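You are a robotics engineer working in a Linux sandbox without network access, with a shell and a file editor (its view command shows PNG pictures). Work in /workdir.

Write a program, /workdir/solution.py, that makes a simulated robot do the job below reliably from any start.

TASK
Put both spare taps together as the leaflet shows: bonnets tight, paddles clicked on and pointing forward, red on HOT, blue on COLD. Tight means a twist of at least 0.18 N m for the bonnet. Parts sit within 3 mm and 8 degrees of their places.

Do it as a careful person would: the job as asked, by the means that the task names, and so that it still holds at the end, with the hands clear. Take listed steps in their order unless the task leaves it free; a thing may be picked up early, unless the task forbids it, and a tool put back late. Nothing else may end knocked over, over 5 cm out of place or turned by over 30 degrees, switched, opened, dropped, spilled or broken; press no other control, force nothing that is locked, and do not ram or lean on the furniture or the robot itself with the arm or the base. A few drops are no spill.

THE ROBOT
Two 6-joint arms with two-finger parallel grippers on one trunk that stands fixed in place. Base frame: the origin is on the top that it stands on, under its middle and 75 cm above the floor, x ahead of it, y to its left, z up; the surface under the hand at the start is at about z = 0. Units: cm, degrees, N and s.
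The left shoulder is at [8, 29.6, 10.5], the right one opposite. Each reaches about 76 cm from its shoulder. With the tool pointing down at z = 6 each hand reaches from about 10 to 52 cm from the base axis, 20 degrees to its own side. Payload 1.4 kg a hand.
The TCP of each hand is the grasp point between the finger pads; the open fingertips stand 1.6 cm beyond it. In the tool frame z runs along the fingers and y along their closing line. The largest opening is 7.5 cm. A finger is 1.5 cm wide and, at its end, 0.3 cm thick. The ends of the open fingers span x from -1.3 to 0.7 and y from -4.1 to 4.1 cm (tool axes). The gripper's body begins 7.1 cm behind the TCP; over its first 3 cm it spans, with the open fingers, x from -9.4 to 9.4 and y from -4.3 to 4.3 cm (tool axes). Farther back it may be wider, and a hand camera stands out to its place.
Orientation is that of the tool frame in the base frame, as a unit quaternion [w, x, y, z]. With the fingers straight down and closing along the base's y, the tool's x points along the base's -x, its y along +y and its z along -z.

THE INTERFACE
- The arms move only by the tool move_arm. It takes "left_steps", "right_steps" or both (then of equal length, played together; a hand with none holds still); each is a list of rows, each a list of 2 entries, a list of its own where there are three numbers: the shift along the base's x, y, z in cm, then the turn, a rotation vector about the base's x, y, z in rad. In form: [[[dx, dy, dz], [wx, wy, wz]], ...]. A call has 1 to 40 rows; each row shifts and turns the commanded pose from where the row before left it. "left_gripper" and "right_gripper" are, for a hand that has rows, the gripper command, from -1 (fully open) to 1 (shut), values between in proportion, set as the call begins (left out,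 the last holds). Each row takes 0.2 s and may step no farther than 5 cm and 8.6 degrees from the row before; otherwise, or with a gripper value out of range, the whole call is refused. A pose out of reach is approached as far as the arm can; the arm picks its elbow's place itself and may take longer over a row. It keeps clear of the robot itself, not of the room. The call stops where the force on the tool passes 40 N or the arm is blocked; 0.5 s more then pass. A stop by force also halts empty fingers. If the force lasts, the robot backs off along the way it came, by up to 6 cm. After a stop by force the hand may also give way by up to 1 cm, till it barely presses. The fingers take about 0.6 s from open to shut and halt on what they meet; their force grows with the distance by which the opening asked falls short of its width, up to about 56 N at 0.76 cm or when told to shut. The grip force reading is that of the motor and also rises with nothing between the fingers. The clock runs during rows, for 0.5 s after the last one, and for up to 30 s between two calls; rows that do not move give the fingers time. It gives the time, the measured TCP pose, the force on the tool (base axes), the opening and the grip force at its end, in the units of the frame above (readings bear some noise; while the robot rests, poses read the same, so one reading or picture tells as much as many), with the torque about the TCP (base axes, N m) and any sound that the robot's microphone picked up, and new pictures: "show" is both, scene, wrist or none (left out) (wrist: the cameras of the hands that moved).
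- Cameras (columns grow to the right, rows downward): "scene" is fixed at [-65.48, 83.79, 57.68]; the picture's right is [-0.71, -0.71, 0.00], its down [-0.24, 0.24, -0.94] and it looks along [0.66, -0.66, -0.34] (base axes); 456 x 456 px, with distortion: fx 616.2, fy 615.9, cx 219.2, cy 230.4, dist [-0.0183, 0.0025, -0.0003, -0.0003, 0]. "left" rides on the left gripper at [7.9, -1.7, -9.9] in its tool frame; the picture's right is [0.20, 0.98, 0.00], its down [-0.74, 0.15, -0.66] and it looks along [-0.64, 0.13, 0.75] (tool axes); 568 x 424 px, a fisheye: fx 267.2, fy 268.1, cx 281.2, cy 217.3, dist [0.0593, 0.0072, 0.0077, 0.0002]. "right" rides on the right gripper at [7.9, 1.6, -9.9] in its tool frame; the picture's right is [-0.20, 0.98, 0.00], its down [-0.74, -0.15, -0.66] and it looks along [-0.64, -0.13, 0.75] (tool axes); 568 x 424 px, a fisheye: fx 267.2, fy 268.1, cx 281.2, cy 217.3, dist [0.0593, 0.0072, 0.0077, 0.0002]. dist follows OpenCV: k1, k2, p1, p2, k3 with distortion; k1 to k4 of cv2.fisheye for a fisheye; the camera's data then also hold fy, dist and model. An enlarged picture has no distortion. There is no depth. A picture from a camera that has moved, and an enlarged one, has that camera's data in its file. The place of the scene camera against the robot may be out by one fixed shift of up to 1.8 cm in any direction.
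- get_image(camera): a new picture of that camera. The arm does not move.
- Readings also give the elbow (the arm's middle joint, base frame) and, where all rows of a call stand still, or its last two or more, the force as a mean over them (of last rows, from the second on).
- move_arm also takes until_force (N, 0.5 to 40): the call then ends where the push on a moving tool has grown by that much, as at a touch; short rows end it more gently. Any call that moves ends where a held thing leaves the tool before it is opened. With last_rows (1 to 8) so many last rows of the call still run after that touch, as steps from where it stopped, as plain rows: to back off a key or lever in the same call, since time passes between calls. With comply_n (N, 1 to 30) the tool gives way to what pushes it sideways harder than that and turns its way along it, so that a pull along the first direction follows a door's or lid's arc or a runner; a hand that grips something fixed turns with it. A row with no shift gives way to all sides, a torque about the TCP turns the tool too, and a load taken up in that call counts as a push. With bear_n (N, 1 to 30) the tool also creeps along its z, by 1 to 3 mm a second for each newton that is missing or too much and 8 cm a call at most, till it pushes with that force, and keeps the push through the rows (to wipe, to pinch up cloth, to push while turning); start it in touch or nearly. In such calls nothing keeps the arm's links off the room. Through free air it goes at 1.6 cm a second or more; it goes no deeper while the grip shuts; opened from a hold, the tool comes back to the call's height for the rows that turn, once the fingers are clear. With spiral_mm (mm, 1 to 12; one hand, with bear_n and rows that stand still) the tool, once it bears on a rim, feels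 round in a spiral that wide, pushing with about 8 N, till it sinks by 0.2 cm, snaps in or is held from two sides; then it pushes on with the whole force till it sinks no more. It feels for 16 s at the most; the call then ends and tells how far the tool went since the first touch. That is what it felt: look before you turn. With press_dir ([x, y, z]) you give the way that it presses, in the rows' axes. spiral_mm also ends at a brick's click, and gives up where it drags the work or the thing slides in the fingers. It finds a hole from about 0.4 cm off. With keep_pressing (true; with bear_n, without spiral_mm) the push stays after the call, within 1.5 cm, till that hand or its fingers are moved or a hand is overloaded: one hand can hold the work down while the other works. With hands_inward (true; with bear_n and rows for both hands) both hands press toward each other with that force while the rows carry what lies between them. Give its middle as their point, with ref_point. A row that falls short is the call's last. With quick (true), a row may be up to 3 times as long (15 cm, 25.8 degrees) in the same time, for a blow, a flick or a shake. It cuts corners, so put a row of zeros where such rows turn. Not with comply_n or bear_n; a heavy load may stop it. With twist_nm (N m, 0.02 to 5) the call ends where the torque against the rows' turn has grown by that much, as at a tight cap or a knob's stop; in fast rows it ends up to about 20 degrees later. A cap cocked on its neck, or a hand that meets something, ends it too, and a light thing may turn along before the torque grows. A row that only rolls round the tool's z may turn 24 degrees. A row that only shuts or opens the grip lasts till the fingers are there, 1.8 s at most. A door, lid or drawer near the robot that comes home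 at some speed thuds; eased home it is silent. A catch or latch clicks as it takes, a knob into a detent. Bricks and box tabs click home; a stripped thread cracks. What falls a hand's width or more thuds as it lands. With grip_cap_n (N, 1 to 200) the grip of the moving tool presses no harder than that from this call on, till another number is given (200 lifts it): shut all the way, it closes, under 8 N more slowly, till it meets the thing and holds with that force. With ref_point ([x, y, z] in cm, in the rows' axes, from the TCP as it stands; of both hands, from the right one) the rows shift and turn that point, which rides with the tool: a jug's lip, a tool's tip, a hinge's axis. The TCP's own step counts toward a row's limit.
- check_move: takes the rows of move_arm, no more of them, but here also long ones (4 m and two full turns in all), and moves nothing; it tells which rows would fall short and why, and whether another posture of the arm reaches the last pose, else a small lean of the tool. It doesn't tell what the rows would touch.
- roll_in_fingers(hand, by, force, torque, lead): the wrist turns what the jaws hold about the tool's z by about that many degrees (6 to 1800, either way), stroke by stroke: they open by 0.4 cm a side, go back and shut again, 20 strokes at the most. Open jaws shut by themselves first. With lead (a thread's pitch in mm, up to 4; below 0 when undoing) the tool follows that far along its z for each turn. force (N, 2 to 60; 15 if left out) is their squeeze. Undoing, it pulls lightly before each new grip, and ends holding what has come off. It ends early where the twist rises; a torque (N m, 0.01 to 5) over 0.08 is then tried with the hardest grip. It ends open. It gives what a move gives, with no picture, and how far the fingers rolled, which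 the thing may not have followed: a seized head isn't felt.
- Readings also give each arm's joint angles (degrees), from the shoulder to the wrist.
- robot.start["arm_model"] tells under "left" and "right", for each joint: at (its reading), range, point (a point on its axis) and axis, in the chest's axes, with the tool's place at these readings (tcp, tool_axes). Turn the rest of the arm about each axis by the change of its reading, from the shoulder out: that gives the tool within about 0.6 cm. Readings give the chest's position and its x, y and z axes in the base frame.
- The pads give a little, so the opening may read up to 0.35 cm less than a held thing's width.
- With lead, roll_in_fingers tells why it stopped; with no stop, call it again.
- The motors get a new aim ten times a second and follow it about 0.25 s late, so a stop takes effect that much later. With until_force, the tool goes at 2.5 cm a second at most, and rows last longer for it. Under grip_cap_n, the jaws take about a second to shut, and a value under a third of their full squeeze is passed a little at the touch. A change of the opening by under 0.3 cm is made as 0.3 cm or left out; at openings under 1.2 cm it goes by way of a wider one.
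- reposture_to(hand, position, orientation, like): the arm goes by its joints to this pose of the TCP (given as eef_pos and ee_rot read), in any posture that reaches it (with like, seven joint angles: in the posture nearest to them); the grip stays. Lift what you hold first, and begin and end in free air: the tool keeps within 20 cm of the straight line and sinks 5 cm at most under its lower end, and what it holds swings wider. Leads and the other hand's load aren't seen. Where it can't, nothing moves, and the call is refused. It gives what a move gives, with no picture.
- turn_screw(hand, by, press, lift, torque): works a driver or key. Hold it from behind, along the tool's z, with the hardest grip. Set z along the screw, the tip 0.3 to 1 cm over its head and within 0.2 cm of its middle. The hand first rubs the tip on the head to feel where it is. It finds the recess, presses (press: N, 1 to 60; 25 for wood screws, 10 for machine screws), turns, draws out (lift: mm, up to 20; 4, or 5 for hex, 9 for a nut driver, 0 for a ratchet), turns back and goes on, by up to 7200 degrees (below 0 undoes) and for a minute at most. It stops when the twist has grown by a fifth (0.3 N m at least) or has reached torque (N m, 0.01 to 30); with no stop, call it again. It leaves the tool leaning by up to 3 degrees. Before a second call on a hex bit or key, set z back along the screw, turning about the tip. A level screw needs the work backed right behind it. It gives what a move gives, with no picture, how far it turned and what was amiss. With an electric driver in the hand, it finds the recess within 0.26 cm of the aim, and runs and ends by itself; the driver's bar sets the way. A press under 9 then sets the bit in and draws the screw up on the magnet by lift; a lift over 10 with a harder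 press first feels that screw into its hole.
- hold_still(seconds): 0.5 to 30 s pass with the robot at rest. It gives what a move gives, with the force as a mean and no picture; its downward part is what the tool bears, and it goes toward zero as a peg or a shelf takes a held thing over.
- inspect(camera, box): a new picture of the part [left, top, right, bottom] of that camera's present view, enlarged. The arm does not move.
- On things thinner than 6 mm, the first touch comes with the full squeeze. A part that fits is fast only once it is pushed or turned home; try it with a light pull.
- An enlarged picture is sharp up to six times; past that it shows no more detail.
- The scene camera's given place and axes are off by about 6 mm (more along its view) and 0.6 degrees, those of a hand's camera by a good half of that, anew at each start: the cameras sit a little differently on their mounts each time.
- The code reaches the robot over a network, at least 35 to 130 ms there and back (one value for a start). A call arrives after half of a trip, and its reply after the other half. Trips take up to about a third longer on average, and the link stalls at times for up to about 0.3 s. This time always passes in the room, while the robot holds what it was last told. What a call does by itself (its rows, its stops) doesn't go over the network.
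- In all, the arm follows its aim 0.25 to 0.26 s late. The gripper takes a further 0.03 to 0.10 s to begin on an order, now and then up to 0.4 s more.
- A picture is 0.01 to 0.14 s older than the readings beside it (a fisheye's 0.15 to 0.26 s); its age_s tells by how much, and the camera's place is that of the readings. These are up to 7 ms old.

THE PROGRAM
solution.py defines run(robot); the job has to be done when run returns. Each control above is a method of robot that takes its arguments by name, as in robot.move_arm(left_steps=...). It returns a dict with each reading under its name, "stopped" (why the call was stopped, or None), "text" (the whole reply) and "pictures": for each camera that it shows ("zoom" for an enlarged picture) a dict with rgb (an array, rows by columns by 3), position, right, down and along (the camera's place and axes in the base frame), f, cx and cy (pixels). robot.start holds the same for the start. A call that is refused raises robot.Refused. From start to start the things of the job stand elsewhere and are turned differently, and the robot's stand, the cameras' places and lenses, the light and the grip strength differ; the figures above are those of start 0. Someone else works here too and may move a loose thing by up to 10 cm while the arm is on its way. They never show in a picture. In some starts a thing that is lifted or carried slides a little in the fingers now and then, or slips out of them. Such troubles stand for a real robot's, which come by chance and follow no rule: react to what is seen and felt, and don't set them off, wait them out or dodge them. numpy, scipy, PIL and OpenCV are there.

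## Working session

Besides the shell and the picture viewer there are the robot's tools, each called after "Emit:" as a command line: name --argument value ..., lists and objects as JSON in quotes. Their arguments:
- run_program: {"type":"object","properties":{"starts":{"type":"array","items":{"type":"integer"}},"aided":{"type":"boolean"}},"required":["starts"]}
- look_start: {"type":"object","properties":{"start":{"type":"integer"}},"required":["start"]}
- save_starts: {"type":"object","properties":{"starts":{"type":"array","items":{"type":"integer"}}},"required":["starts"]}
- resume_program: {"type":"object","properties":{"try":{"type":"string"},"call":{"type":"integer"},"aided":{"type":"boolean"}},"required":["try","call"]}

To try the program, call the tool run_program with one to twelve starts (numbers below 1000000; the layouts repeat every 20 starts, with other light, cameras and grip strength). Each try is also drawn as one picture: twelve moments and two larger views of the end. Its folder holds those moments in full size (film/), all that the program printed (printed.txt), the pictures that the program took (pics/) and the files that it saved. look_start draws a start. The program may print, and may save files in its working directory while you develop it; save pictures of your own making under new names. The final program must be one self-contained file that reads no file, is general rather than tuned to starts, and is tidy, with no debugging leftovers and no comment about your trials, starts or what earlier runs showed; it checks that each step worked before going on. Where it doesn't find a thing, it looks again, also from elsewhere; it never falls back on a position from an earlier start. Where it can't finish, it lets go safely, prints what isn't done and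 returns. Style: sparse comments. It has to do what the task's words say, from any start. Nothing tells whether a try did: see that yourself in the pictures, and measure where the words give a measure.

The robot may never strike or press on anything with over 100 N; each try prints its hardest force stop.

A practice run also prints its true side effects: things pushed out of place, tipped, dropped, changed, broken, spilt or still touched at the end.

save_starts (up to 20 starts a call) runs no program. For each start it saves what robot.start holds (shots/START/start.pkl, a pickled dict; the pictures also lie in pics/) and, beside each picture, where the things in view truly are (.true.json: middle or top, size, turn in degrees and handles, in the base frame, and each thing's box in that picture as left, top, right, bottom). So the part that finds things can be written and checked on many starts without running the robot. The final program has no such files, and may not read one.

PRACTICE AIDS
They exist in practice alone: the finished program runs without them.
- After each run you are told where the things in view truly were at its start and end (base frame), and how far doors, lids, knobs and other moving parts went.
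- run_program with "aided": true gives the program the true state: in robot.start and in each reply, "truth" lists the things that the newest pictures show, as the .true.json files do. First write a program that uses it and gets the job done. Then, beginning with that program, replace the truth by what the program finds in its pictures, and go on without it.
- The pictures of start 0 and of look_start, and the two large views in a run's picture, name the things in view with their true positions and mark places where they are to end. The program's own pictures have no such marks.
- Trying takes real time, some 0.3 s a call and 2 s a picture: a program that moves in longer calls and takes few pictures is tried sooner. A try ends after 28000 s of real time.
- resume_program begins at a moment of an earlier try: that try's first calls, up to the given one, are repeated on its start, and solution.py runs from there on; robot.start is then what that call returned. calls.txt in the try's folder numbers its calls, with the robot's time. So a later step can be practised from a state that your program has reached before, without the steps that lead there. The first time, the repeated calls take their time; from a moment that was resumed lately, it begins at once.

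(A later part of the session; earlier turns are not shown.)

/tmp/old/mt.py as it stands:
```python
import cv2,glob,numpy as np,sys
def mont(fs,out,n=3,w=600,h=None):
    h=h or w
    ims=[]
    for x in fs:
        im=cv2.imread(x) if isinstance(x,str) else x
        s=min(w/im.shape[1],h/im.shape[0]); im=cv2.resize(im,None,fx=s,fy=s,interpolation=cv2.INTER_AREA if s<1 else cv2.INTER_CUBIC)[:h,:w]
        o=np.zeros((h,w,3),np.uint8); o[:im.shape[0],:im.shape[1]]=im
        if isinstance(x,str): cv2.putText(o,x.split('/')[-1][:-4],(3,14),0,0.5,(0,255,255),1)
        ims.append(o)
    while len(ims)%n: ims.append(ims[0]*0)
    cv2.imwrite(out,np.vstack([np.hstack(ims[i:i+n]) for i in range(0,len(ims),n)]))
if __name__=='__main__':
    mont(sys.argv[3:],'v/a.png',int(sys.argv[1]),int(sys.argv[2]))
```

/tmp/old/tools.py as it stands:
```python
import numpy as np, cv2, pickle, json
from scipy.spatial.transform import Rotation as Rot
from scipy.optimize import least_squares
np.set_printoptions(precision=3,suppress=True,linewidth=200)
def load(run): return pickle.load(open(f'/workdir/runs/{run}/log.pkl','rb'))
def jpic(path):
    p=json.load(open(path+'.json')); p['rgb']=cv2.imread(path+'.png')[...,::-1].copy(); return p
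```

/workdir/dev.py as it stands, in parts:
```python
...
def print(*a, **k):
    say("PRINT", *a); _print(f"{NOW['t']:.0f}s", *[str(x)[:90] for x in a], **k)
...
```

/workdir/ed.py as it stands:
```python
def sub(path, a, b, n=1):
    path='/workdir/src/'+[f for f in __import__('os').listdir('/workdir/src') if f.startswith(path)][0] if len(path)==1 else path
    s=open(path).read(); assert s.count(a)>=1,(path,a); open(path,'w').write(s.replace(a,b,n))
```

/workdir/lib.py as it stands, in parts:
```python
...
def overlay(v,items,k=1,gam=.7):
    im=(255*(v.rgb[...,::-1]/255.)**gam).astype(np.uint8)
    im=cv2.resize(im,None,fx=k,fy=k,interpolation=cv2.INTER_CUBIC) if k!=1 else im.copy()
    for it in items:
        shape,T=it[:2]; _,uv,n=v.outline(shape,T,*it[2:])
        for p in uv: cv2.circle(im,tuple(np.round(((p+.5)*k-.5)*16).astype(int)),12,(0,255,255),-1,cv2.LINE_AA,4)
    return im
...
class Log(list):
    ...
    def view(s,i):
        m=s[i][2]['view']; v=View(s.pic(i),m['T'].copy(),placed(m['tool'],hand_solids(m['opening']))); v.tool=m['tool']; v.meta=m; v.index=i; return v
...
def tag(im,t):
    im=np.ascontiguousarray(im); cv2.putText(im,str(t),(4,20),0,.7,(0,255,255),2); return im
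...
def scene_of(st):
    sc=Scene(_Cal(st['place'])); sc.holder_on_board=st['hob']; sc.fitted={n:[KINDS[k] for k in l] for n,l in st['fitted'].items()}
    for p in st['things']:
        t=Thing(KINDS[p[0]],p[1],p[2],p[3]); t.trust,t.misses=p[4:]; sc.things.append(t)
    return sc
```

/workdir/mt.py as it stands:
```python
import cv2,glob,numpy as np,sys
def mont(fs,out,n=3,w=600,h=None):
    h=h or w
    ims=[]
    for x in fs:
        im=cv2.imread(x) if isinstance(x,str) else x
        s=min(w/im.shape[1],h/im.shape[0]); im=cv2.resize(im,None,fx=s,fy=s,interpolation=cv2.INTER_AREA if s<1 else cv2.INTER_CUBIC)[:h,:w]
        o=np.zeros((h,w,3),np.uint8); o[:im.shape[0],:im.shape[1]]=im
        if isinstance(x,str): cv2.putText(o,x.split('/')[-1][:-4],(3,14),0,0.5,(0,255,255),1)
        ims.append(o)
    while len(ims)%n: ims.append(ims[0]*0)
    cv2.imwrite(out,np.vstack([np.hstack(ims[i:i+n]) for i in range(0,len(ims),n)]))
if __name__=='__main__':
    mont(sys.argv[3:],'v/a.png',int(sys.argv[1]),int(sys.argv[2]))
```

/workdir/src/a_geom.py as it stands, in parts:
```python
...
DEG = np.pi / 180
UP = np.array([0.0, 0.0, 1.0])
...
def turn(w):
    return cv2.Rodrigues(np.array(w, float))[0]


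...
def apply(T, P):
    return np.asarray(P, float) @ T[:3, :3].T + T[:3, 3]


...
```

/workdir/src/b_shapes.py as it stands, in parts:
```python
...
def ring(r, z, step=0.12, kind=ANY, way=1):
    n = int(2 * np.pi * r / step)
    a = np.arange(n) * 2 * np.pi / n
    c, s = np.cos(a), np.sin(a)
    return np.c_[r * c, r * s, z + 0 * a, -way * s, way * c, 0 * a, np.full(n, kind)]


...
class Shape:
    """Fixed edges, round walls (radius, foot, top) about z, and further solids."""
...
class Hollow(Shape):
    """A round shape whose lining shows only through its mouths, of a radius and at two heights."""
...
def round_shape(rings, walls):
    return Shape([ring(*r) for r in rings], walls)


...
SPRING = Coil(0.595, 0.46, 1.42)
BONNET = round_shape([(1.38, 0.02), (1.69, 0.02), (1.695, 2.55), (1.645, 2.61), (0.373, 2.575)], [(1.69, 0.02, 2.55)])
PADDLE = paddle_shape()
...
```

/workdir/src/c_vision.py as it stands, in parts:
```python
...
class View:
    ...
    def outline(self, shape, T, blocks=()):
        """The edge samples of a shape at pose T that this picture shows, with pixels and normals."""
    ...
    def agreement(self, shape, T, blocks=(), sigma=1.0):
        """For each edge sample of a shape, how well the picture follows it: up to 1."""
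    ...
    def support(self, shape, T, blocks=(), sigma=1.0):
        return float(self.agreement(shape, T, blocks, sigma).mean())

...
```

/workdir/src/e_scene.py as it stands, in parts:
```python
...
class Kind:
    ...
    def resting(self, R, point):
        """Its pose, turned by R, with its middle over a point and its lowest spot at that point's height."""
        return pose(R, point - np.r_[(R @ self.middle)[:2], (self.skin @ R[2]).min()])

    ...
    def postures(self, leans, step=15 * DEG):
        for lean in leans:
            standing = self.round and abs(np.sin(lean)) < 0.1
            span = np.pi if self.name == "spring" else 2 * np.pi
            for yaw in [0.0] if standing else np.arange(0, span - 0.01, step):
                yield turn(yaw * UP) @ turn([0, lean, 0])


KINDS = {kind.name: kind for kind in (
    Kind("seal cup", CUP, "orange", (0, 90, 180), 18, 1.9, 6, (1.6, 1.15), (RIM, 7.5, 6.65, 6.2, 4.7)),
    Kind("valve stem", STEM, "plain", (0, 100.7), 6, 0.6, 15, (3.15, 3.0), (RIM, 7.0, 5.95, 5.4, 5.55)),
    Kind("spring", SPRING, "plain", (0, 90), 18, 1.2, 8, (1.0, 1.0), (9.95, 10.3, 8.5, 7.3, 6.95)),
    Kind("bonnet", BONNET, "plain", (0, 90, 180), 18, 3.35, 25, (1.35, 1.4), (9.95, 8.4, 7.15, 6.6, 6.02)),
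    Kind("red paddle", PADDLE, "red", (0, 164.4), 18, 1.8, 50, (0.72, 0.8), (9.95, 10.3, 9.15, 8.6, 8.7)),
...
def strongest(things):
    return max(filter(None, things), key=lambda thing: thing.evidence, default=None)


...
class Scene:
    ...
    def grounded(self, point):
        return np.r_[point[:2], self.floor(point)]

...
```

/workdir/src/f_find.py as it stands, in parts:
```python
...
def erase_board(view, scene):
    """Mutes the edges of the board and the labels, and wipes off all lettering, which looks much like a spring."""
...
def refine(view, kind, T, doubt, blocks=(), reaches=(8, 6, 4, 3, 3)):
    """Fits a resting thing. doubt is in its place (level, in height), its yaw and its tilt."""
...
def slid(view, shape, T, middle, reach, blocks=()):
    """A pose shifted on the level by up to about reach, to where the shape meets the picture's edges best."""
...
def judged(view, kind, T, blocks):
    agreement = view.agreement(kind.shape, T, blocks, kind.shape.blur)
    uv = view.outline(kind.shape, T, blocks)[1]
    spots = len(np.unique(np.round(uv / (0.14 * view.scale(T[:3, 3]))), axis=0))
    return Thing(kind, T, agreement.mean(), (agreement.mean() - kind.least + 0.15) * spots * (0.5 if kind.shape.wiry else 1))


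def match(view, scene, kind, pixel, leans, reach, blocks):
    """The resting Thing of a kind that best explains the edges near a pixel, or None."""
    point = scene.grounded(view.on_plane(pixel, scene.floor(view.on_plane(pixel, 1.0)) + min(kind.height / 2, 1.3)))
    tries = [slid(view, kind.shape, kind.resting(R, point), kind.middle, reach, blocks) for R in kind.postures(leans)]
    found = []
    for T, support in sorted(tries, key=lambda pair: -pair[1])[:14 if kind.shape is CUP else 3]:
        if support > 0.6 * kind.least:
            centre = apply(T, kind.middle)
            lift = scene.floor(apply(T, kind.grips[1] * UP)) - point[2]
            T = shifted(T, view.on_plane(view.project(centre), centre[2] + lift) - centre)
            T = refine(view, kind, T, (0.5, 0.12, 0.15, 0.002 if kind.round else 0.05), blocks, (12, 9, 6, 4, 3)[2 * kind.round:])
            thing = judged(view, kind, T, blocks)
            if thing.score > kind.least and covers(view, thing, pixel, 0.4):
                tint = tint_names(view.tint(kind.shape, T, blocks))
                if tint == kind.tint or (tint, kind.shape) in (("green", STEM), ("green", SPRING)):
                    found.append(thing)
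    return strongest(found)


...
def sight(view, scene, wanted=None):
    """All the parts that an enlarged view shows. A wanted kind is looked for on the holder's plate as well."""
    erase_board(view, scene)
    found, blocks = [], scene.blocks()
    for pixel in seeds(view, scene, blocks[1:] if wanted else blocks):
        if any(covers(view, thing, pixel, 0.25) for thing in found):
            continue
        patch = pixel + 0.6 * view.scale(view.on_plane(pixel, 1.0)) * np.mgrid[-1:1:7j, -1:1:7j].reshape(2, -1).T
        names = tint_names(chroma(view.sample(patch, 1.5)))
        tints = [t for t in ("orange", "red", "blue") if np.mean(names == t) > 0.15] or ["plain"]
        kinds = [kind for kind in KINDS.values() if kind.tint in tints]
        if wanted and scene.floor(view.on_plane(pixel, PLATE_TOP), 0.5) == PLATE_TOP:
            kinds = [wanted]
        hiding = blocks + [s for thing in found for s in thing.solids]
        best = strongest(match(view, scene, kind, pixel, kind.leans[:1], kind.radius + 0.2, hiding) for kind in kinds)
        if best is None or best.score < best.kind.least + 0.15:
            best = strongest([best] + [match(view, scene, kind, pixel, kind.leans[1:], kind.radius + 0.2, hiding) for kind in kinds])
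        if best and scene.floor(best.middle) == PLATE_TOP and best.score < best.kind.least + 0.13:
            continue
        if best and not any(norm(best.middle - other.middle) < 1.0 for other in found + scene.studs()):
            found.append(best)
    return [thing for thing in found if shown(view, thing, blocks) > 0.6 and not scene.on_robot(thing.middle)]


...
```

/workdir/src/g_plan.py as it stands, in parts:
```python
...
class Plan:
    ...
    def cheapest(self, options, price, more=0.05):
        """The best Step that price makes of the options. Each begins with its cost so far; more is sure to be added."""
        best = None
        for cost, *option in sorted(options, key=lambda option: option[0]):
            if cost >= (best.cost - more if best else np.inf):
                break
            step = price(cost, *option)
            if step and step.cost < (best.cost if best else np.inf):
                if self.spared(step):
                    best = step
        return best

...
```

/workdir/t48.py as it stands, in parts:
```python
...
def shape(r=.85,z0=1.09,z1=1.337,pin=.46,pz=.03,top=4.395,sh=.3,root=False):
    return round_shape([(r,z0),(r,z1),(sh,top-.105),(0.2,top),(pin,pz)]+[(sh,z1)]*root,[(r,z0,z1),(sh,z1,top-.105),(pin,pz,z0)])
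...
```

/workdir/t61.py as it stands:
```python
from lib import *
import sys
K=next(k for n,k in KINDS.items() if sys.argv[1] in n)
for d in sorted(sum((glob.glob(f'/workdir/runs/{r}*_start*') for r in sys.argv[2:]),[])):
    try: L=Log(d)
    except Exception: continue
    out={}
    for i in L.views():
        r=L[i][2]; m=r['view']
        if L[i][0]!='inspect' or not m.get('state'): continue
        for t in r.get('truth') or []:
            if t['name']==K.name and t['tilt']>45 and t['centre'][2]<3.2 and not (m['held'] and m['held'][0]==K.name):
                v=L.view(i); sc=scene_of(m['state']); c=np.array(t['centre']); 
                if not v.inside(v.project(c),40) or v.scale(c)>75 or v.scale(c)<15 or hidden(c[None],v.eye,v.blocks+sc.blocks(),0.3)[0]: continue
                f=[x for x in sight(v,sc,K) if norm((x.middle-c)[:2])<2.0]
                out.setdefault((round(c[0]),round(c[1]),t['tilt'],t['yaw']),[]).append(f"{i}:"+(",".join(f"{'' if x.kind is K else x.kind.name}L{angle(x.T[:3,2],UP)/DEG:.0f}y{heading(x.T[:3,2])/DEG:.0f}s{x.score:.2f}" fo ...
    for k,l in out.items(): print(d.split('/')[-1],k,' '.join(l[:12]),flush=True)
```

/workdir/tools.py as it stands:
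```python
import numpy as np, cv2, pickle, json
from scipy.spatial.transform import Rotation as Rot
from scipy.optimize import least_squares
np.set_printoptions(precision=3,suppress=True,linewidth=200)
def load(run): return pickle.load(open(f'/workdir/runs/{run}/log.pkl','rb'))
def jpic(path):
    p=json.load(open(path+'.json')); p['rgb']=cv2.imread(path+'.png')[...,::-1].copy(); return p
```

```bash
cd /workdir && cat > t65.py <<'E'
from lib import *
import sys
np.set_printoptions(precision=2,suppress=True,linewidth=200)
K=KINDS['bonnet']
L=Log('025_start270'); ims=[]
for a in (330,332,356,359,360,364,424,425,429,482,483,487):
    v=L.view(a); sc=scene_of(v.meta['state']); erase_board(v,sc)
    T0=[T for n,T in v.meta['drawn'] if n=='bonnet'][0]; c=apply(T0,K.middle)
    out=[]
    for lean in (0,np.pi):
        T=K.resting(turn([0,lean,0]),sc.grounded(c))
        T=slid(v,K.shape,T,K.middle,0.6)[0]; T=refine(v,K,T,(0.5,0.12,0.15,0.002))
        t=judged(v,K,T,[]); e,uv,n=v.outline(K.shape,T); ag=v.agreement(K.shape,T,(),1.5)
        key=np.c_[np.hypot(e[:,0],e[:,1]).round(2),np.where(np.abs(e[:,5])>.5,-1,e[:,2].round(2))]
        print(a,round(lean),apply(T,K.middle),round(t.score,2),round(t.evidence),[(k.tolist(),int(m.sum()),round(float(ag[m].mean()),2)) for k in np.unique(key,axis=0) for m in [(key==k).all(1)]])
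    if a in (359,364,425,429,483,487): ims.append(tag(overlay(v,[(K.shape,T)],2),a))
mont(ims,'v/a.png',3,480)
E
rm -f v/a.png; timeout 200 python3 t65.py
```

```text
330 0 [ 29.81 -13.73   1.85] 0.83 75 [([0.37, 2.58], 19, 0.97), ([1.64, 2.61], 77, 0.83), ([1.65, 2.61], 9, 0.79), ([1.69, -1.0], 44, 0.82), ([1.69, 0.02], 46, 0.51), ([1.69, 2.55], 6, 0.96), ([1.7, 2.55], 82, 0.96)]
330 3 [ 29.8  -13.74   1.81] 0.57 31 [([1.38, 0.02], 72, -0.0), ([1.64, 2.61], 31, 0.63), ([1.65, 2.61], 3, 0.04), ([1.69, -1.0], 44, 0.82), ([1.69, 0.02], 88, 0.96), ([1.69, 2.55], 2, 0.59), ([1.7, 2.55], 44, 0.5)]
332 0 [ 29.84 -13.76   1.84] 0.71 53 [([0.37, 2.58], 19, 0.92), ([1.64, 2.61], 77, 0.69), ([1.65, 2.61], 9, 0.63), ([1.69, -1.0], 44, 0.81), ([1.69, 0.02], 45, 0.54), ([1.69, 2.55], 6, 0.71), ([1.7, 2.55], 82, 0.74)]
332 3 [ 29.92 -13.74   1.73] 0.52 20 [([1.38, 0.02], 72, -0.0), ([1.64, 2.61], 31, 0.72), ([1.65, 2.61], 3, 0.25), ([1.69, -1.0], 44, 0.75), ([1.69, 0.02], 88, 0.64), ([1.69, 2.55], 2, 0.79), ([1.7, 2.55], 44, 0.75)]
356 0 [ 34.64 -10.68   1.85] 0.78 51 [([0.37, 2.58], 19, 0.14), ([1.64, 2.61], 61, 0.87), ([1.65, 2.61], 7, 0.79), ([1.69, -1.0], 22, 0.82), ([1.69, 0.02], 35, 0.6), ([1.69, 2.55], 4, 0.94), ([1.7, 2.55], 64, 0.97)]
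356 3 [ 34.64 -10.67   1.76] 0.84 61 [([1.38, 0.02], 63, 0.97), ([1.64, 2.61], 27, 0.61), ([1.65, 2.61], 3, 0.63), ([1.69, -1.0], 22, 0.8), ([1.69, 0.02], 68, 0.97), ([1.69, 2.55], 1, 0.91), ([1.7, 2.55], 35, 0.59)]
359 0 [ 34.7  -10.7    1.84] 0.74 59 [([0.37, 2.58], 19, 0.05), ([1.64, 2.61], 77, 0.76), ([1.65, 2.61], 9, 0.74), ([1.69, -1.0], 44, 0.65), ([1.69, 0.02], 44, 0.73), ([1.69, 2.55], 6, 0.88), ([1.7, 2.55], 82, 0.94)]
359 3 [ 34.71 -10.7    1.76] 0.83 80 [([1.38, 0.02], 72, 0.93), ([1.64, 2.61], 32, 0.79), ([1.65, 2.61], 2, 0.82), ([1.69, -1.0], 44, 0.64), ([1.69, 0.02], 88, 0.93), ([1.69, 2.55], 2, 0.71), ([1.7, 2.55], 42, 0.7)]
360 0 [ 34.72 -10.7    1.82] 0.72 55 [([0.37, 2.58], 19, 0.07), ([1.64, 2.61], 77, 0.73), ([1.65, 2.61], 9, 0.68), ([1.69, -1.0], 44, 0.52), ([1.69, 0.02], 44, 0.77), ([1.69, 2.55], 6, 0.88), ([1.7, 2.55], 82, 0.96)]
360 3 [ 34.71 -10.7    1.77] 0.78 70 [([1.38, 0.02], 72, 0.79), ([1.64, 2.61], 32, 0.83), ([1.65, 2.61], 2, 0.88), ([1.69, -1.0], 44, 0.55), ([1.69, 0.02], 88, 0.95), ([1.69, 2.55], 2, 0.44), ([1.7, 2.55], 42, 0.62)]
364 0 [ 34.75 -10.73   1.81] 0.75 59 [([0.37, 2.58], 19, -0.04), ([1.64, 2.61], 77, 0.74), ([1.65, 2.61], 9, 0.72), ([1.69, -1.0], 44, 0.71), ([1.69, 0.02], 45, 0.78), ([1.69, 2.55], 6, 0.89), ([1.7, 2.55], 82, 0.95)]
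364 3 [ 34.74 -10.73   1.76] 0.75 61 [([1.38, 0.02], 72, 0.49), ([1.64, 2.61], 33, 0.83), ([1.65, 2.61], 3, 0.89), ([1.69, -1.0], 44, 0.71), ([1.69, 0.02], 88, 0.94), ([1.69, 2.55], 2, 0.72), ([1.7, 2.55], 43, 0.76)]
424 0 [ 18.31 -11.63   1.76] 0.77 62 [([0.37, 2.58], 19, 0.05), ([1.64, 2.61], 77, 0.8), ([1.65, 2.61], 9, 0.87), ([1.69, -1.0], 44, 0.81), ([1.69, 0.02], 45, 0.67), ([1.69, 2.55], 6, 0.95), ([1.7, 2.55], 82, 0.91)]
424 3 [ 18.31 -11.62   1.67] 0.82 78 [([1.38, 0.02], 72, 0.95), ([1.64, 2.61], 31, 0.64), ([1.65, 2.61], 4, 0.51), ([1.69, -1.0], 44, 0.81), ([1.69, 0.02], 88, 0.91), ([1.69, 2.55], 3, 0.81), ([1.7, 2.55], 42, 0.61)]
425 0 [ 18.3  -11.64   1.77] 0.74 57 [([0.37, 2.58], 19, -0.02), ([1.64, 2.61], 77, 0.79), ([1.65, 2.61], 9, 0.78), ([1.69, -1.0], 44, 0.7), ([1.69, 0.02], 45, 0.69), ([1.69, 2.55], 6, 0.95), ([1.7, 2.55], 82, 0.91)]
425 3 [ 18.3  -11.61   1.66] 0.81 77 [([1.38, 0.02], 72, 0.89), ([1.64, 2.61], 31, 0.73), ([1.65, 2.61], 4, 0.61), ([1.69, -1.0], 44, 0.8), ([1.69, 0.02], 88, 0.88), ([1.69, 2.55], 3, 0.73), ([1.7, 2.55], 42, 0.63)]
429 0 [ 18.31 -11.51   1.79] 0.73 56 [([0.37, 2.58], 19, -0.0), ([1.64, 2.61], 77, 0.68), ([1.65, 2.61], 9, 0.87), ([1.69, -1.0], 44, 0.89), ([1.69, 0.02], 43, 0.86), ([1.69, 2.55], 6, 0.79), ([1.7, 2.55], 82, 0.78)]
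429 3 [ 18.31 -11.51   1.68] 0.79 68 [([1.38, 0.02], 72, 0.86), ([1.64, 2.61], 29, 0.79), ([1.65, 2.61], 3, 0.86), ([1.69, -1.0], 44, 0.91), ([1.69, 0.02], 88, 0.7), ([1.69, 2.55], 2, 0.91), ([1.7, 2.55], 42, 0.69)]
482 0 [ 32.15 -15.95   1.85] 0.8 67 [([0.37, 2.58], 19, 0.06), ([1.64, 2.61], 77, 0.82), ([1.65, 2.61], 9, 0.84), ([1.69, -1.0], 44, 0.86), ([1.69, 0.02], 45, 0.76), ([1.69, 2.55], 6, 0.95), ([1.7, 2.55], 82, 0.95)]
482 3 [ 32.16 -15.95   1.76] 0.88 87 [([1.38, 0.02], 72, 0.94), ([1.64, 2.61], 31, 0.82), ([1.65, 2.61], 3, 0.79), ([1.69, -1.0], 44, 0.84), ([1.69, 0.02], 88, 0.94), ([1.69, 2.55], 2, 0.81), ([1.7, 2.55], 43, 0.72)]
483 0 [ 32.17 -15.95   1.83] 0.74 60 [([0.37, 2.58], 19, 0.06), ([1.64, 2.61], 77, 0.79), ([1.65, 2.61], 9, 0.78), ([1.69, -1.0], 44, 0.62), ([1.69, 0.02], 45, 0.68), ([1.69, 2.55], 6, 0.96), ([1.7, 2.55], 82, 0.92)]
483 3 [ 32.16 -15.95   1.77] 0.76 65 [([1.38, 0.02], 72, 0.83), ([1.64, 2.61], 31, 0.79), ([1.65, 2.61], 3, 0.77), ([1.69, -1.0], 44, 0.63), ([1.69, 0.02], 88, 0.92), ([1.69, 2.55], 2, 0.64), ([1.7, 2.55], 43, 0.45)]
487 0 [ 32.18 -15.86   1.78] 0.74 59 [([0.37, 2.58], 19, -0.0), ([1.64, 2.61], 77, 0.76), ([1.65, 2.61], 9, 0.86), ([1.69, -1.0], 44, 0.91), ([1.69, 0.02], 43, 0.77), ([1.69, 2.55], 6, 0.74), ([1.7, 2.55], 82, 0.79)]
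487 3 [ 32.18 -15.86   1.69] 0.79 68 [([1.38, 0.02], 72, 0.84), ([1.64, 2.61], 29, 0.8), ([1.65, 2.61], 3, 0.71), ([1.69, -1.0], 44, 0.92), ([1.69, 0.02], 88, 0.74), ([1.69, 2.55], 2, 0.74), ([1.7, 2.55], 41, 0.66)]
```

```bash
cd /workdir && cat t13.py; echo ------; cat t19.py; echo -----; cat t51.py; echo ----; cat dev.py; grep -n postures *.py src/*.py | grep -v solution.py
```

```text
from svl import *
import time,sys
D=load(sys.argv[1] if len(sys.argv)>1 else 'sv.pkl'); ims=[]
for d in D:
    t0=time.time(); hits={i:[] for i in range(len(d['things']))}; fp=[]; ns=0; fx=[]
    for v in d['views']:
        ns+=0
        for th in sight(v,d['scene']):
            i=min(hits,key=lambda i:norm(d['things'][i][1]-th.middle)); k,c,t=d['things'][i]
            lean=round(angle(th.T[:3,2],UP)/DEG/10)*10
            if k==th.kind.name and norm(c-th.middle)<1: hits[i].append(f"{th.score:.2f}/{th.evidence:.0f}"+(f"L{lean}" if lean else '')+(f"e{norm(c-th.middle):.1f}" if norm(c-th.middle)>.35 else ''))
            elif th.kind.force:
                fp.append(f"{th.kind.name[:6]}{th.score:.2f}/{th.evidence:.0f}L{lean}"); u,w=v.project(th.middle).astype(int).clip(0,567)
                ims.append(tag(cv2.copyMakeBorder(overlay(v,[(th.kind.shape,th.T)]),70,70,70,70,0)[w:w+140,u:u+140],f"{d['n']} {th.score:.2f}"))
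            else: fx.append(f"{th.kind.name[0]}{apply(inv(d['board']),th.T[:3,3])[:2].round(1).tolist()}{th.score:.2f}")
        v.cache={}
    print(d['n'],'seeds',ns,'t',round(time.time()-t0),'; '.join(d['things'][i][0][:4]+' '+' '.join(h) for i,h in hits.items())); print('   FP',' '.join(fp))
if ims: mont(ims[:60],'v/a.png',10,180)
------
from fake import *
import sys,time
def setup(n):
    j=Job(Fake(n)); L=layout(n); h=[t for t in L if t['name']=='tap holder'][0]['centre']
    j.calibration.place=np.r_[h[:2],0]
    for a in j.arms: a.x[:]=0
    for t in L:
        if t['name'] in KINDS:
            K=KINDS[t['name']]; c=np.array(t['centre'],float)
            R=turn((t['yaw']-90)*DEG*UP) if not K.round else np.eye(3)
            if t['tilt']>45: R=turn([-np.pi/2,0,0])
            T=pose(R,c-R@([2.05,0,.8] if not K.round else [0,0,K.height/2]))
            if K.round and t['tilt']<45: T[2,3]=j.scene.floor(c)
            if not K.round: T[2,3]=max(j.scene.floor(T[:3,3]),T[2,3])
            if not any(o.kind is K and norm(o.T[:3,3]-T[:3,3])<.5 for o in j.scene.things): j.scene.things.append(Thing(K,T))
    return j
def show(s): 
    c=s.arm.polar(s.G); return f"{s.arm.name[0].upper()}(r{c[1]:.0f} ro{c[3]/DEG:.0f} p{pitch_of(s.G)/DEG:.0f})"
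if __name__=='__main__':
  for n in map(int,sys.argv[1:]):
    j=setup(n); sc=j.scene; o=f'{n}: '; t00=time.time(); worst=0
    for K in KINDS.values():
        for _ in range(2 if K.round else 1):
            taps=[t for t in TAPS if K not in sc.fitted[t] and (K.round or (t=='HOT')==('red' in K.name))]
            t0=time.time(); th=[t for t in sc.things if t.kind is K]; best=None
            if not th: continue
            for relays in range(3):
                for t in th:
                    P=Plan(sc,j.arms,K,taps,t); s=P.pickup(None,t,relays)
                    if s and (not best or s.cost<best[0].cost): best=(s,t,P,relays)
                if best and best[0].cost<4.5+4*relays: break
            worst=max(worst,time.time()-t0)
            if not best: o+=f'{K.name} FAIL; '; sc.things.remove(th[0]); sc.fitted[taps[0]].append(K); continue
            s,t,P,relays=best; o+=K.name[:2]+f' {s.cost:.1f} '
            while True:
                nx=P.onward(s.arm,s.held,relays); o+=show(s)+'>'+(show(nx) if relays or abs(pitch_of(nx.G))>.1 else '')
                if not relays: break
                T=nx.G@s.held.T; lean=K.leans[np.abs(K.leans-angle(T[:3,2],UP)).argmin()]
                if lean==0: T=K.resting(align(T[:3,2],UP)@T[:3,:3],sc.grounded(apply(T,K.middle)))
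                relays-=1; s=P.pickup(None,Thing(K,T),relays)
                if not s: o+='LOST'; nx=nx._replace(tap=taps[0]); break
            o+=nx.tap[0]+'; '; sc.things.remove(t); sc.fitted[nx.tap].append(K)
    print(o,f'[{time.time()-t00:.0f}s worst {worst:.0f} checks {j.link.robot.checks}]',flush=True)
-----
from t19 import *
def chain_of(j,t,taps):
    sc=j.scene; K=t.kind; o=''; t0=time.time()
    for _ in range(4):
        P=Plan(sc,j.arms,K,taps,t)
        try:
            s=simplest(lambda r:[P.pickup(None,t,r)]); nx=simplest(lambda r:[P.onward(s.arm,s.held,r)])
        except Trouble: return o+'FAIL %.0fs'%(time.time()-t0)
        o+=f'{s.cost:.1f} '+show(s)+'>'+show(nx)+' '
        if nx.tap: return o+nx.tap+' %.0fs'%(time.time()-t0)
        T=nx.G@s.held.T; t=Thing(K,K.settled(T[:3,:3],sc.grounded(apply(T,K.middle))))
    return o+'LOOP'
if __name__=='__main__':
  n=int(sys.argv[1]); K=next(k for nm,k in KINDS.items() if sys.argv[2] in nm); lean=K.leans[int(sys.argv[3])]; rng=np.random.default_rng(n)
  j=setup(n); sc=j.scene; order=list(KINDS.values()); i=min(order.index(K),4)
  sc.things=[t for t in sc.things if order.index(t.kind)>i or (i==4 and t.kind is not K and not t.kind.round)]
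  for nm in TAPS: sc.fitted[nm]=order[:i]
  for _ in range(int(sys.argv[4])):
    p=apply(sc.board,(rng.uniform(-13,9),rng.uniform(-30,36),0)); yaw=rng.uniform(-180,180); tap=['HOT','COLD'][int(p[1]<sc.board[1,3])]
    t=Thing(K,K.resting(turn(yaw*DEG*UP)@turn([0,lean,0]),sc.grounded(p)))
    if norm((sc.obstacles()[sc.obstacles()[:,2]>.6]-t.middle)[:,:2]).min()<K.radius: continue
    print(n,np.round(p[:2]),round(yaw),tap,chain_of(j,t,[tap]),flush=True)
----

# ---------------------------------------------------------------- DEV
import pickle, time, traceback
np.set_printoptions(precision=2, suppress=True, linewidth=200)
LOG = []
TRACE = open("trace.txt", "w"); BLOB = open("blob.bin", "wb")
NOW = {"t": 0.0, "calls": 0, "job": None}
def say(*a):
    TRACE.write(f"[{len(LOG) - 1} c{NOW['calls']} {NOW['t']:.0f}s] " + " ".join(f"{x:.2f}" if isinstance(x, float) else str(x) for x in a) + "\n"); TRACE.flush()
_print = print
def print(*a, **k):
    say("PRINT", *a); _print(f"{NOW['t']:.0f}s", *[str(x)[:90] for x in a], **k)
def _pack(reply):
    r = dict(reply); pics = {}
    for k, p in (r.get("pictures") or {}).items():
        p = dict(p); png = cv2.imencode(".png", np.ascontiguousarray(p.pop("rgb")), [cv2.IMWRITE_PNG_COMPRESSION, 1])[1]
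        p["at"] = (BLOB.tell(), len(png)); BLOB.write(png.tobytes()); BLOB.flush(); pics[k] = p
    r["pictures"] = pics
    return r
_call = Link.call
def _logged(self, name, **k):
    if not LOG: LOG.append(("start", {}, _pack(self.robot.start)))
    NOW["calls"] += 1
    try:
        r = _call(self, name, **k)
    except Trouble as e:
        LOG.append(("refused", k, {"why": str(e), "pictures": {}})); say("REFUSED", e); raise
    LOG.append((name, k, _pack(r)))
    NOW["t"] = self.last["time_s"]
    if r.get("stopped") or r.get("heard"): say("  stop/heard:", str(r.get("stopped"))[:70], r.get("heard"))
    return r
Link.call = _logged
def note(tag, **k):
    LOG.append(("note", dict(k, tag=tag), {"pictures": {}}))
_view = Arm.view
def _noted(self, picture):
    v = _view(self, picture)
    if picture is not self.lens:
        v.index = len(LOG) - 1
        LOG[-1][2]["view"] = dict(arm=self.name, T=v.T.copy(), tool=self.pose, x=self.x.copy(), opening=self.opening, q=self.joints, read=self.read_pose, t=self.link.last['time_s'], held=self.held and (self.held.kind.name, self.held.T.copy()), state=NOW["job"] and _state(NOW["job"], False), drawn=[])
    return v
Arm.view = _noted
def _draw(view, name, T):
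    LOG[view.index][2]["view"]["drawn"].append((name, T.copy()))
_see = Calibration.see_board
def _seen(self, arm, view, shape, blocks=(), guess=None):
    before = view.T.copy(); ok = _see(self, arm, view, shape, blocks, guess)
    e = gap(before @ inv(arm.mount()), arm.pose); ag = view.agreement(shape, self.board, blocks)
    LOG[view.index][2]["view"].update(T=view.T.copy(), tool=arm.pose, x=arm.x.copy(), board=self.board, ok=ok, moved=e, support=ag.mean(), n=len(ag))
    say("  board", view.index, arm.name, ok, float(ag.mean()), len(ag), "moved mm/deg", e[:3] * 10, e[3:] / DEG)
    return ok
Calibration.see_board = _seen
def _pack_thing(t): return t and (t.kind.name, t.T.copy(), t.score, t.evidence, t.trust, t.misses)
def _unpack_thing(p):
    if not p: return None
    t = Thing(KINDS[p[0]], p[1], p[2], p[3]); t.trust, t.misses = p[4:]; return t
def _state(job, full=True):
    s = dict(place=job.calibration.place.copy(), things=[_pack_thing(t) for t in job.scene.things], fitted={n: [k.name for k in l] for n, l in job.scene.fitted.items()}, hob=job.scene.holder_on_board.copy())
    if full:
        s.update(x=[a.x for a in job.arms], held=[_pack_thing(a.held) for a in job.arms], shut=[a.shut for a in job.arms], P=job.calibration.P, tight=job.tight, calls=NOW["calls"],
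                 last={k: v for k, v in job.link.last.items() if k != "pictures"}, start=NOW["start"], sweeps=job.sweeps, lost=job.lost)
    return s
def _restore(job, s):
    job.calibration.place = s["place"]; job.scene.things = [_unpack_thing(t) for t in s["things"]]; job.scene.holder_on_board = s["hob"]
    job.scene.fitted = {n: [KINDS[k] for k in l] for n, l in s["fitted"].items()}
    if "x" in s:
        job.calibration.P = s["P"]; job.tight = s["tight"]; job.sweeps = s["sweeps"]; job.lost = s["lost"]; job.link.last.update(s["last"]); NOW["calls"] = s["calls"]
        for a, x, h, sh in zip(job.arms, s["x"], s["held"], s["shut"]): a.x, a.held, a.shut = x, _unpack_thing(h), sh; job.sightings[a] = 5
def _lean(T): return round(float(angle(T[:3, 2], UP) / DEG))
def _desc(t): return t and f"{t.kind.name} {t.middle} lean {_lean(t.T)} yaw {heading(t.T[:3, 0] if abs(t.T[2, 2]) > .5 else t.T[:3, 2]) / DEG:.0f} sc {t.score:.2f}"
def _wrap(owner, name, before=None, after=None):
    f = owner[name] if isinstance(owner, dict) else getattr(owner, name)
    def g(*a, **k):
        if before: before(*a, **k)
        r = f(*a, **k)
        if after: after(r, *a, **k)
        return r
    if isinstance(owner, dict): owner[name] = g
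    else: setattr(owner, name, g)
_G = globals()
def _ck(job, action, *a):
    NOW["job"] = job; pickle.dump(_state(job), open(f"ck{NOW['calls']}.pkl", "wb")); say("==== insist", action.__name__, [job.due().name] if action.__name__ == "fit" else [x for x in a if not isinstance(x, np.ndarray)])
_wrap(Job, "insist", _ck)
_wrap(Job, "survey", None, lambda r, job, *a, **k: [say("  map", _desc(t), "trust", round(t.trust)) for t in job.scene.things])
def _step(s): return f"{s.arm.name} cost {s.cost:.1f} G {s.G[:3, 3]} yaw {yaw_of(s.G) / DEG:.0f} pitch {pitch_of(s.G) / DEG:.0f} {s.tap or ''}"
_wrap(Job, "choose", None, lambda r, *a, **k: say(" choose", _step(r), _desc(r.source)))
_wrap(Job, "insert", lambda job, step: say(" insert", _step(step)))
_wrap(Job, "put_down", lambda job, step: say(" put_down", _step(step)))
_wrap(Job, "recover", lambda job: say(" recover"))
_wrap(Job, "search", lambda job, kind, *a: say(" search", kind.name))
def _after_relocate(r, view, scene, thing, reach):
    say("  relocate", view.index, _desc(r), r and (r.middle - thing.middle) * 10); _draw(view, thing.kind.name, (r or thing).T)
_wrap(_G, "relocate", None, _after_relocate)
def _after_sight(r, view, scene, *a):
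    for t in r: _draw(view, t.kind.name, t.T)
    say("  sight", view.index, "; ".join(f"{t.kind.name} {t.score:.2f}" for t in r))
_wrap(_G, "sight", None, _after_sight)
def _before_held(view, arm, *a, **k): NOW["held"] = arm.held.T.copy()
def _after_held(r, view, arm, *a, **k):
    T = arm.held.T; d = gap(pose(p=apply(NOW["held"], arm.held.kind.middle)) @ pose(NOW["held"][:3, :3]), pose(p=arm.held.middle) @ pose(T[:3, :3]))
    say("  held", view.index, r, float(arm.held.score), "open", arm.opening, "mid", arm.held.middle, "moved", (arm.held.middle - apply(NOW["held"], arm.held.kind.middle)) * 10, rotvec(T[:3, :3] @ NOW["held"][:3, :3].T) / DEG); _draw(view, arm.held.kind.name, arm.pose @ T)
_wrap(_G, "find_held", _before_held, _after_held)
def _after_tap(r, view, scene, name, tap, *a):
    arm = next(a for a in NOW["job"].arms if a.name == LOG[view.index][2]["view"]["arm"])
    if r is None:
        say("  tap", view.index, name, "NONE"); _draw(view, "tap", tap); return
    say("  tap", view.index, name, "moved", (r - tap)[:3, 3] * 10, "part", arm.held and (inv(r) @ arm.pose @ arm.held.T)[:3, 3] * 10, "lean", arm.held and (arm.pose @ arm.held.T)[:2, 2] / DEG); _draw(view, "tap", r)
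_wrap(_G, "find_tap", None, _after_tap)
def _after_bonnet(r, view, name, tap):
    say("  bonnet", view.index, name, "moved", (r[0] - tap)[:3, 3] * 10, "height", float(r[1])); _draw(view, "tap", r[0]); _draw(view, "bonnet", shifted(r[0], r[1] * UP))
_wrap(_G, "find_bonnet", None, _after_bonnet)
def _after_on(r, view, scene, kind, name, tap):
    say("  on_tap", view.index, r and ((inv(tap) @ r.T)[:3, 3], round(float(r.score), 2), "lean", _lean(r.T), "yaw", round(float(heading(-(inv(tap) @ r.T)[:3, 0]) / DEG), 1)))
    if r: _draw(view, kind.name, r.T)
_wrap(_G, "find_on_tap", None, _after_on)
_wrap(Arm, "lower", None, lambda r, arm, *a, **k: say("  lower left", float(r), "z", float(arm.pose[2, 3]), "F", arm.reading("contact_force")))
_wrap(Arm, "close", None, lambda r, arm, *a, **k: say("  close", arm.opening, arm.reading("finger_force"), "F", arm.reading("contact_force")))
def resume(robot, path):
    s = pickle.load(open(path, "rb")); NOW["start"] = s["start"]
    class R: start = s["start"]
    job = Job(R); job.link.robot = robot; _restore(job, s); NOW["job"] = job
    LOG.append(("start", {}, _pack(s["start"])))
    job.calibrate = lambda: None; first = job.survey
    def survey(*a, **k): job.survey = first
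    if s["things"] or any(s["fitted"].values()): job.survey = survey
    return job
def dev_run(body, robot):
    t0 = time.time(); c0 = time.process_time(); NOW["start"] = robot.start
    try:
        body(robot)
    except Exception:
        say(traceback.format_exc()); _print(traceback.format_exc()[-600:])
    finally:
        print("real", round(time.time() - t0), "cpu", round(time.process_time() - c0), "calls", NOW["calls"])
        pickle.dump(LOG, open("log.pkl", "wb"))
t18.py:11:                tr=[slid(v,SPRING,K.resting(R,point),K.middle,K.radius+.2,[]) for R in K.postures(K.leans[1:])]
src/e_scene.py:41:    def postures(self, leans, step=15 * DEG):
src/f_find.py:91:    tries = [slid(view, kind.shape, kind.resting(R, point), kind.middle, reach, blocks) for R in kind.postures(leans)]
```

```bash
cd /workdir && mkdir -p old/src_025 && cp src/*.py old/src_025/ && cat > /tmp/e1.py <<'E'
from ed import sub
sub('e','''    def postures(self, leans, step=15 * DEG):
        for lean in leans:
            standing = self.round and abs(np.sin(lean)) < 0.1
            span = np.pi if self.name == "spring" else 2 * np.pi
            for yaw in [0.0] if standing else np.arange(0, span - 0.01, step):
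                yield turn(yaw * UP) @ turn([0, lean, 0])
''','''    def postures(self, lean):
        span = 15 if self.round and np.sin(lean) < 0.1 else 180 if self.shape.wiry else 360
        return [turn(yaw * DEG * UP) @ turn([0, lean, 0]) for yaw in range(0, span, 15)]
''')
sub('f','def match(view, scene, kind, pixel, leans, reach, blocks):\n    """The resting Thing of a kind that best explains the edges near a pixel, or None."""',
 'def match(view, scene, kind, pixel, lean, blocks):\n    """The Thing of a kind, resting at a lean, that best explains the edges near a pixel, or None."""')
sub('f','kind.middle, reach, blocks) for R in kind.postures(leans)]','kind.middle, kind.radius + 0.2, blocks) for R in kind.postures(lean)]')
sub('f','''        best = strongest(match(view, scene, kind, pixel, kind.leans[:1], kind.radius + 0.2, hiding) for kind in kinds)
        if best is None or best.score < best.kind.least + 0.15:
            best = strongest([best] + [match(view, scene, kind, pixel, kind.leans[1:], kind.radius + 0.2, hiding) for kind in kinds])
''','''        best = None
        for lying in (False, True):
            if best is None or best.score < best.kind.least + 0.15:
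                best = strongest([best] + [match(view, scene, kind, pixel, lean, hiding)
                                           for kind in kinds for lean in kind.leans if (np.sin(lean) > 0.5) == lying])
''')
sub('b','BONNET = round_shape([(1.38, 0.02), (1.69, 0.02),','BONNET = round_shape([(1.38, 0.0), (1.62, 0.0), (1.69, 0.02),')
E
python3 /tmp/e1.py; cat > t66.py <<'E'
from lib import *
import sys
np.set_printoptions(precision=2,suppress=True,linewidth=200)
K=KINDS['bonnet']
L=Log('025_start270'); ims=[]
from scipy.optimize import minimize
V=[]
for a in (356,359,360,364,424,425,429,482,483,487):
    v=L.view(a); sc=scene_of(v.meta['state']); erase_board(v,sc)
    T0=[T for n,T in v.meta['drawn'] if n=='bonnet'][0]; c=apply(T0,K.middle)
    T=K.resting(turn([0,np.pi,0]),sc.grounded(c))
    T=slid(v,K.shape,T,K.middle,0.6)[0]; T=refine(v,K,T,(0.5,0.12,0.15,0.002)); V.append((v,T))
    if a in (359,364,425,429,483,487): ims.append(tag(overlay(v,[(K.shape,T)],2),a))
for z in (-0.1,-0.07,-0.04,0,0.03):
    print(z,' '.join(f"{r:.2f}:{np.mean([v.support(Shape([ring(r,z)]),T,(),1.0) for v,T in V]):.2f}" for r in np.arange(1.3,1.75,.04)))
mont(ims,'v/a.png',3,500)
E
rm -f v/a.png; timeout 200 python3 t66.py
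```

```text
-0.1 1.30:0.30 1.34:0.25 1.38:0.24 1.42:0.31 1.46:0.49 1.50:0.51 1.54:0.47 1.58:0.40 1.62:0.43 1.66:0.46 1.70:0.36 1.74:0.33
-0.07 1.30:0.39 1.34:0.31 1.38:0.23 1.42:0.32 1.46:0.57 1.50:0.56 1.54:0.29 1.58:0.30 1.62:0.49 1.66:0.61 1.70:0.39 1.74:0.39
-0.04 1.30:0.41 1.34:0.42 1.38:0.27 1.42:0.34 1.46:0.53 1.50:0.65 1.54:0.17 1.58:0.18 1.62:0.52 1.66:0.68 1.70:0.55 1.74:0.38
0 1.30:0.36 1.34:0.52 1.38:0.49 1.42:0.43 1.46:0.43 1.50:0.53 1.54:0.23 1.58:0.13 1.62:0.47 1.66:0.55 1.70:0.84 1.74:0.34
0.03 1.30:0.27 1.34:0.51 1.38:0.76 1.42:0.50 1.46:0.39 1.50:0.34 1.54:0.29 1.58:0.26 1.62:0.34 1.66:0.59 1.70:0.83 1.74:0.40
```

View /workdir/v/a.png

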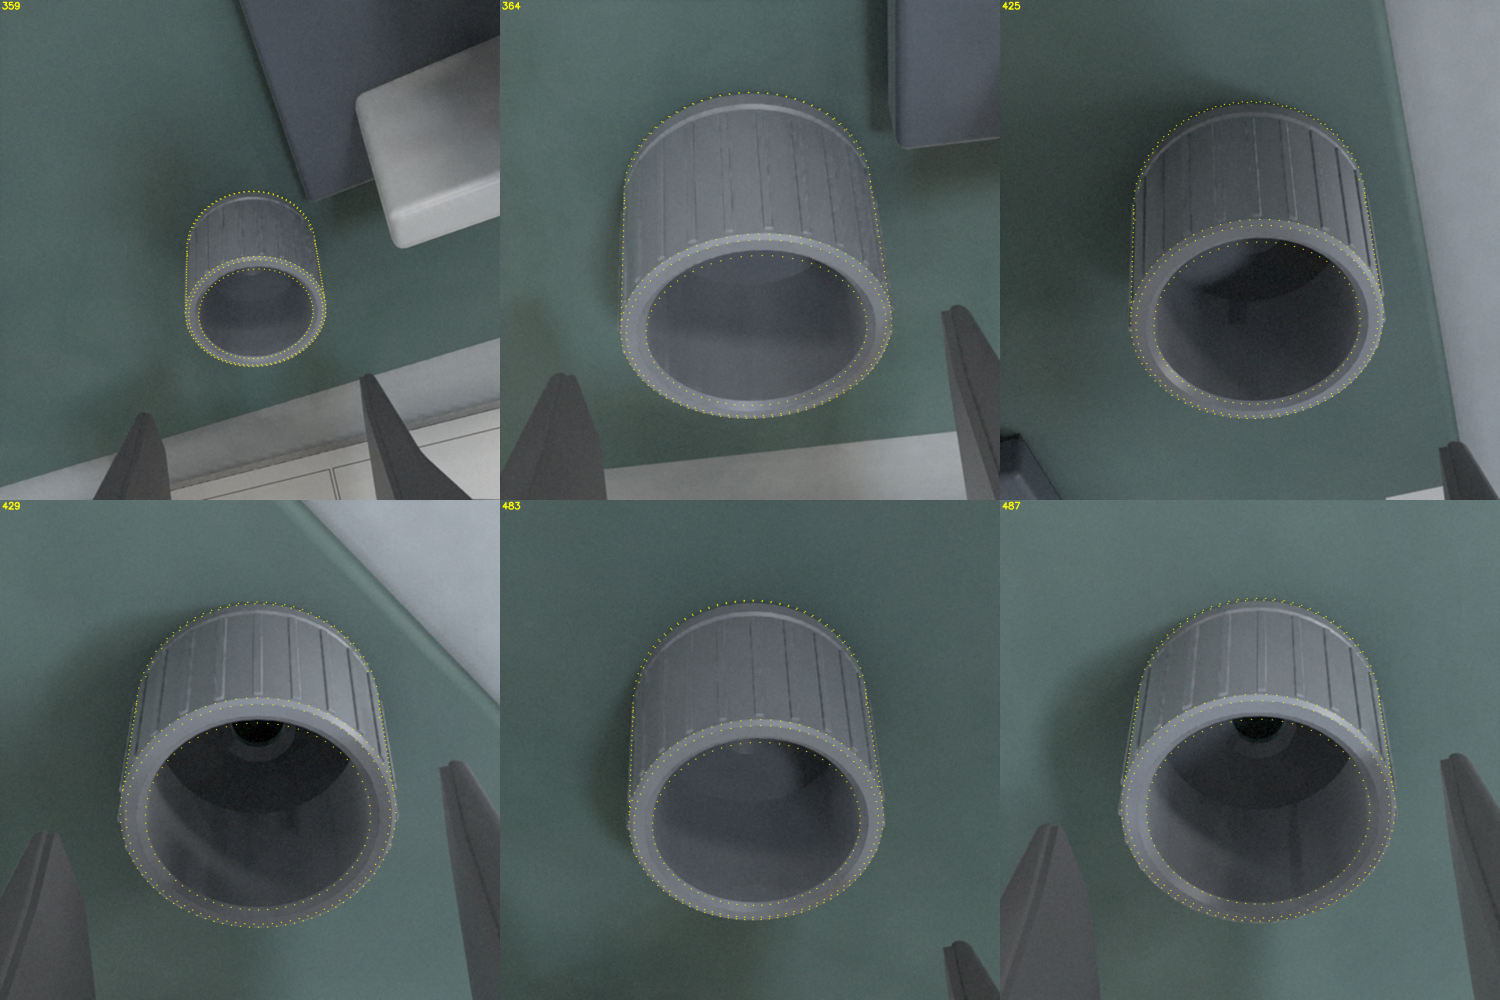

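```bash
cd /workdir && cat > t66.py <<'E'
from lib import *
import sys
np.set_printoptions(precision=2,suppress=True,linewidth=200)
K=KINDS['bonnet']
L=Log('025_start270'); ims=[]
V=[]
for a in (330,332,257,258,260,356,359,360,364,424,425,429,482,483,487):
    v=L.view(a); sc=scene_of(v.meta['state']); erase_board(v,sc)
    T0=[T for n,T in v.meta['drawn'] if n=='bonnet'][0]; V.append((v,sc.grounded(apply(T0,K.middle))))
base=[(1.69, 0.02), (1.695, 2.55), (1.645, 2.61), (0.373, 2.575)]; W=[(1.69, 0.02, 2.55)]
for name,S in (('old',round_shape([(1.38,.02)]+base,W)),('a',round_shape([(1.38,.04),(1.5,-.02)]+base,W)),
   ('b',Hollow([ring(*r) for r in [(1.5,-.02)]+base],W,[],[ring(1.38,.08)],1.4,(.08,99))),
   ('c',Hollow([ring(*r) for r in [(1.5,-.02)]+base]+[ring(.373,2.575,.05)],W,[],[ring(1.38,.08)],1.4,(.08,99))),
   ('d',Hollow([ring(*r) for r in base]+[ring(.373,2.575,.1)],W,[],[ring(1.38,.07)],1.4,(.07,99))),
   ):
    K.shape=S; o=[]
    for v,c in V:
        r=[]
        for lean in (0,np.pi):
            T=K.resting(turn([0,lean,0]),c)
            T=slid(v,K.shape,T,K.middle,0.6)[0]; T=refine(v,K,T,(0.5,0.12,0.15,0.002)); t=judged(v,K,T,[]); r.append(t)
        o.append(f"{r[0].score:.2f}/{r[1].score:.2f}:{r[1].evidence/r[0].evidence:.2f}")
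    print(name,' '.join(o))
E
timeout 400 python3 t66.py
```

```text
old 0.83/0.57:0.42 0.71/0.52:0.37 0.90/0.68:0.61 0.85/0.62:0.50 0.79/0.56:0.42 0.78/0.84:1.21 0.74/0.83:1.36 0.72/0.78:1.24 0.75/0.75:1.04 0.77/0.82:1.26 0.74/0.81:1.34 0.73/0.79:1.21 0.80/0.88:1.28 0.74/0.76:1.09 0.74/0.79:1.14
a 0.83/0.45:0.15 0.71/0.41:0.02 0.90/0.53:0.35 0.85/0.48:0.25 0.79/0.44:0.12 0.78/0.82:1.48 0.74/0.83:1.63 0.72/0.82:1.73 0.75/0.80:1.42 0.77/0.83:1.55 0.74/0.81:1.57 0.73/0.75:1.41 0.80/0.85:1.47 0.74/0.79:1.45 0.74/0.76:1.31
b 0.83/0.45:0.14 0.71/0.40:0.02 0.90/0.53:0.34 0.85/0.48:0.24 0.79/0.44:0.12 0.78/0.82:1.49 0.74/0.83:1.65 0.72/0.83:1.76 0.75/0.84:1.50 0.77/0.84:1.58 0.74/0.80:1.60 0.73/0.77:1.47 0.80/0.85:1.47 0.74/0.81:1.56 0.74/0.77:1.33
c 0.85/0.45:0.13 0.74/0.40:0.02 0.91/0.53:0.33 0.87/0.48:0.22 0.82/0.44:0.11 0.67/0.82:2.08 0.65/0.83:2.25 0.63/0.83:2.43 0.64/0.84:2.21 0.67/0.84:2.18 0.63/0.80:2.29 0.63/0.77:2.09 0.70/0.85:1.96 0.64/0.81:2.14 0.64/0.77:1.90
d 0.84/0.58:0.41 0.73/0.51:0.35 0.91/0.68:0.58 0.86/0.61:0.48 0.81/0.56:0.42 0.72/0.85:1.48 0.69/0.84:1.62 0.67/0.82:1.57 0.69/0.84:1.57 0.71/0.83:1.50 0.68/0.80:1.51 0.68/0.80:1.44 0.75/0.89:1.50 0.69/0.80:1.43 0.69/0.78:1.35
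```

```bash
cd /workdir && python3 - <<'E'
from ed import sub
sub('b','BONNET = round_shape([(1.38, 0.0), (1.62, 0.0), (1.69, 0.02), (1.695, 2.55), (1.645, 2.61), (0.373, 2.575)], [(1.69, 0.02, 2.55)])',
'BONNET = round_shape([(1.38, 0.04), (1.5, 0.0), (1.69, 0.02), (1.695, 2.55), (1.645, 2.61), (0.373, 2.575)],\n                     [(1.69, 0.02, 2.55)])')
E
(timeout 550 python3 t13.py > /tmp/t13.txt 2>&1 &) ; timeout 550 python3 t61.py bonnet 02 01 2>&1 | cut -c1-260; cat /tmp/t13.txt | cut -c1-420
```

```text
025_start270 (35, -10, 180, -26.0) 359:L0y-165s0.74
025_start270 (18, -11, 180, 30.0) 424:L180y88s0.83
025_start270 (32, -15, 180, -59.0) 482:L0y-160s0.80
025_start270 (32, -15, 180, -60.0) 561:L180y-2s0.88 564:L180y51s0.72
025_start270 (36, -19, 180, -69.0) 631:L0y-169s0.67
```

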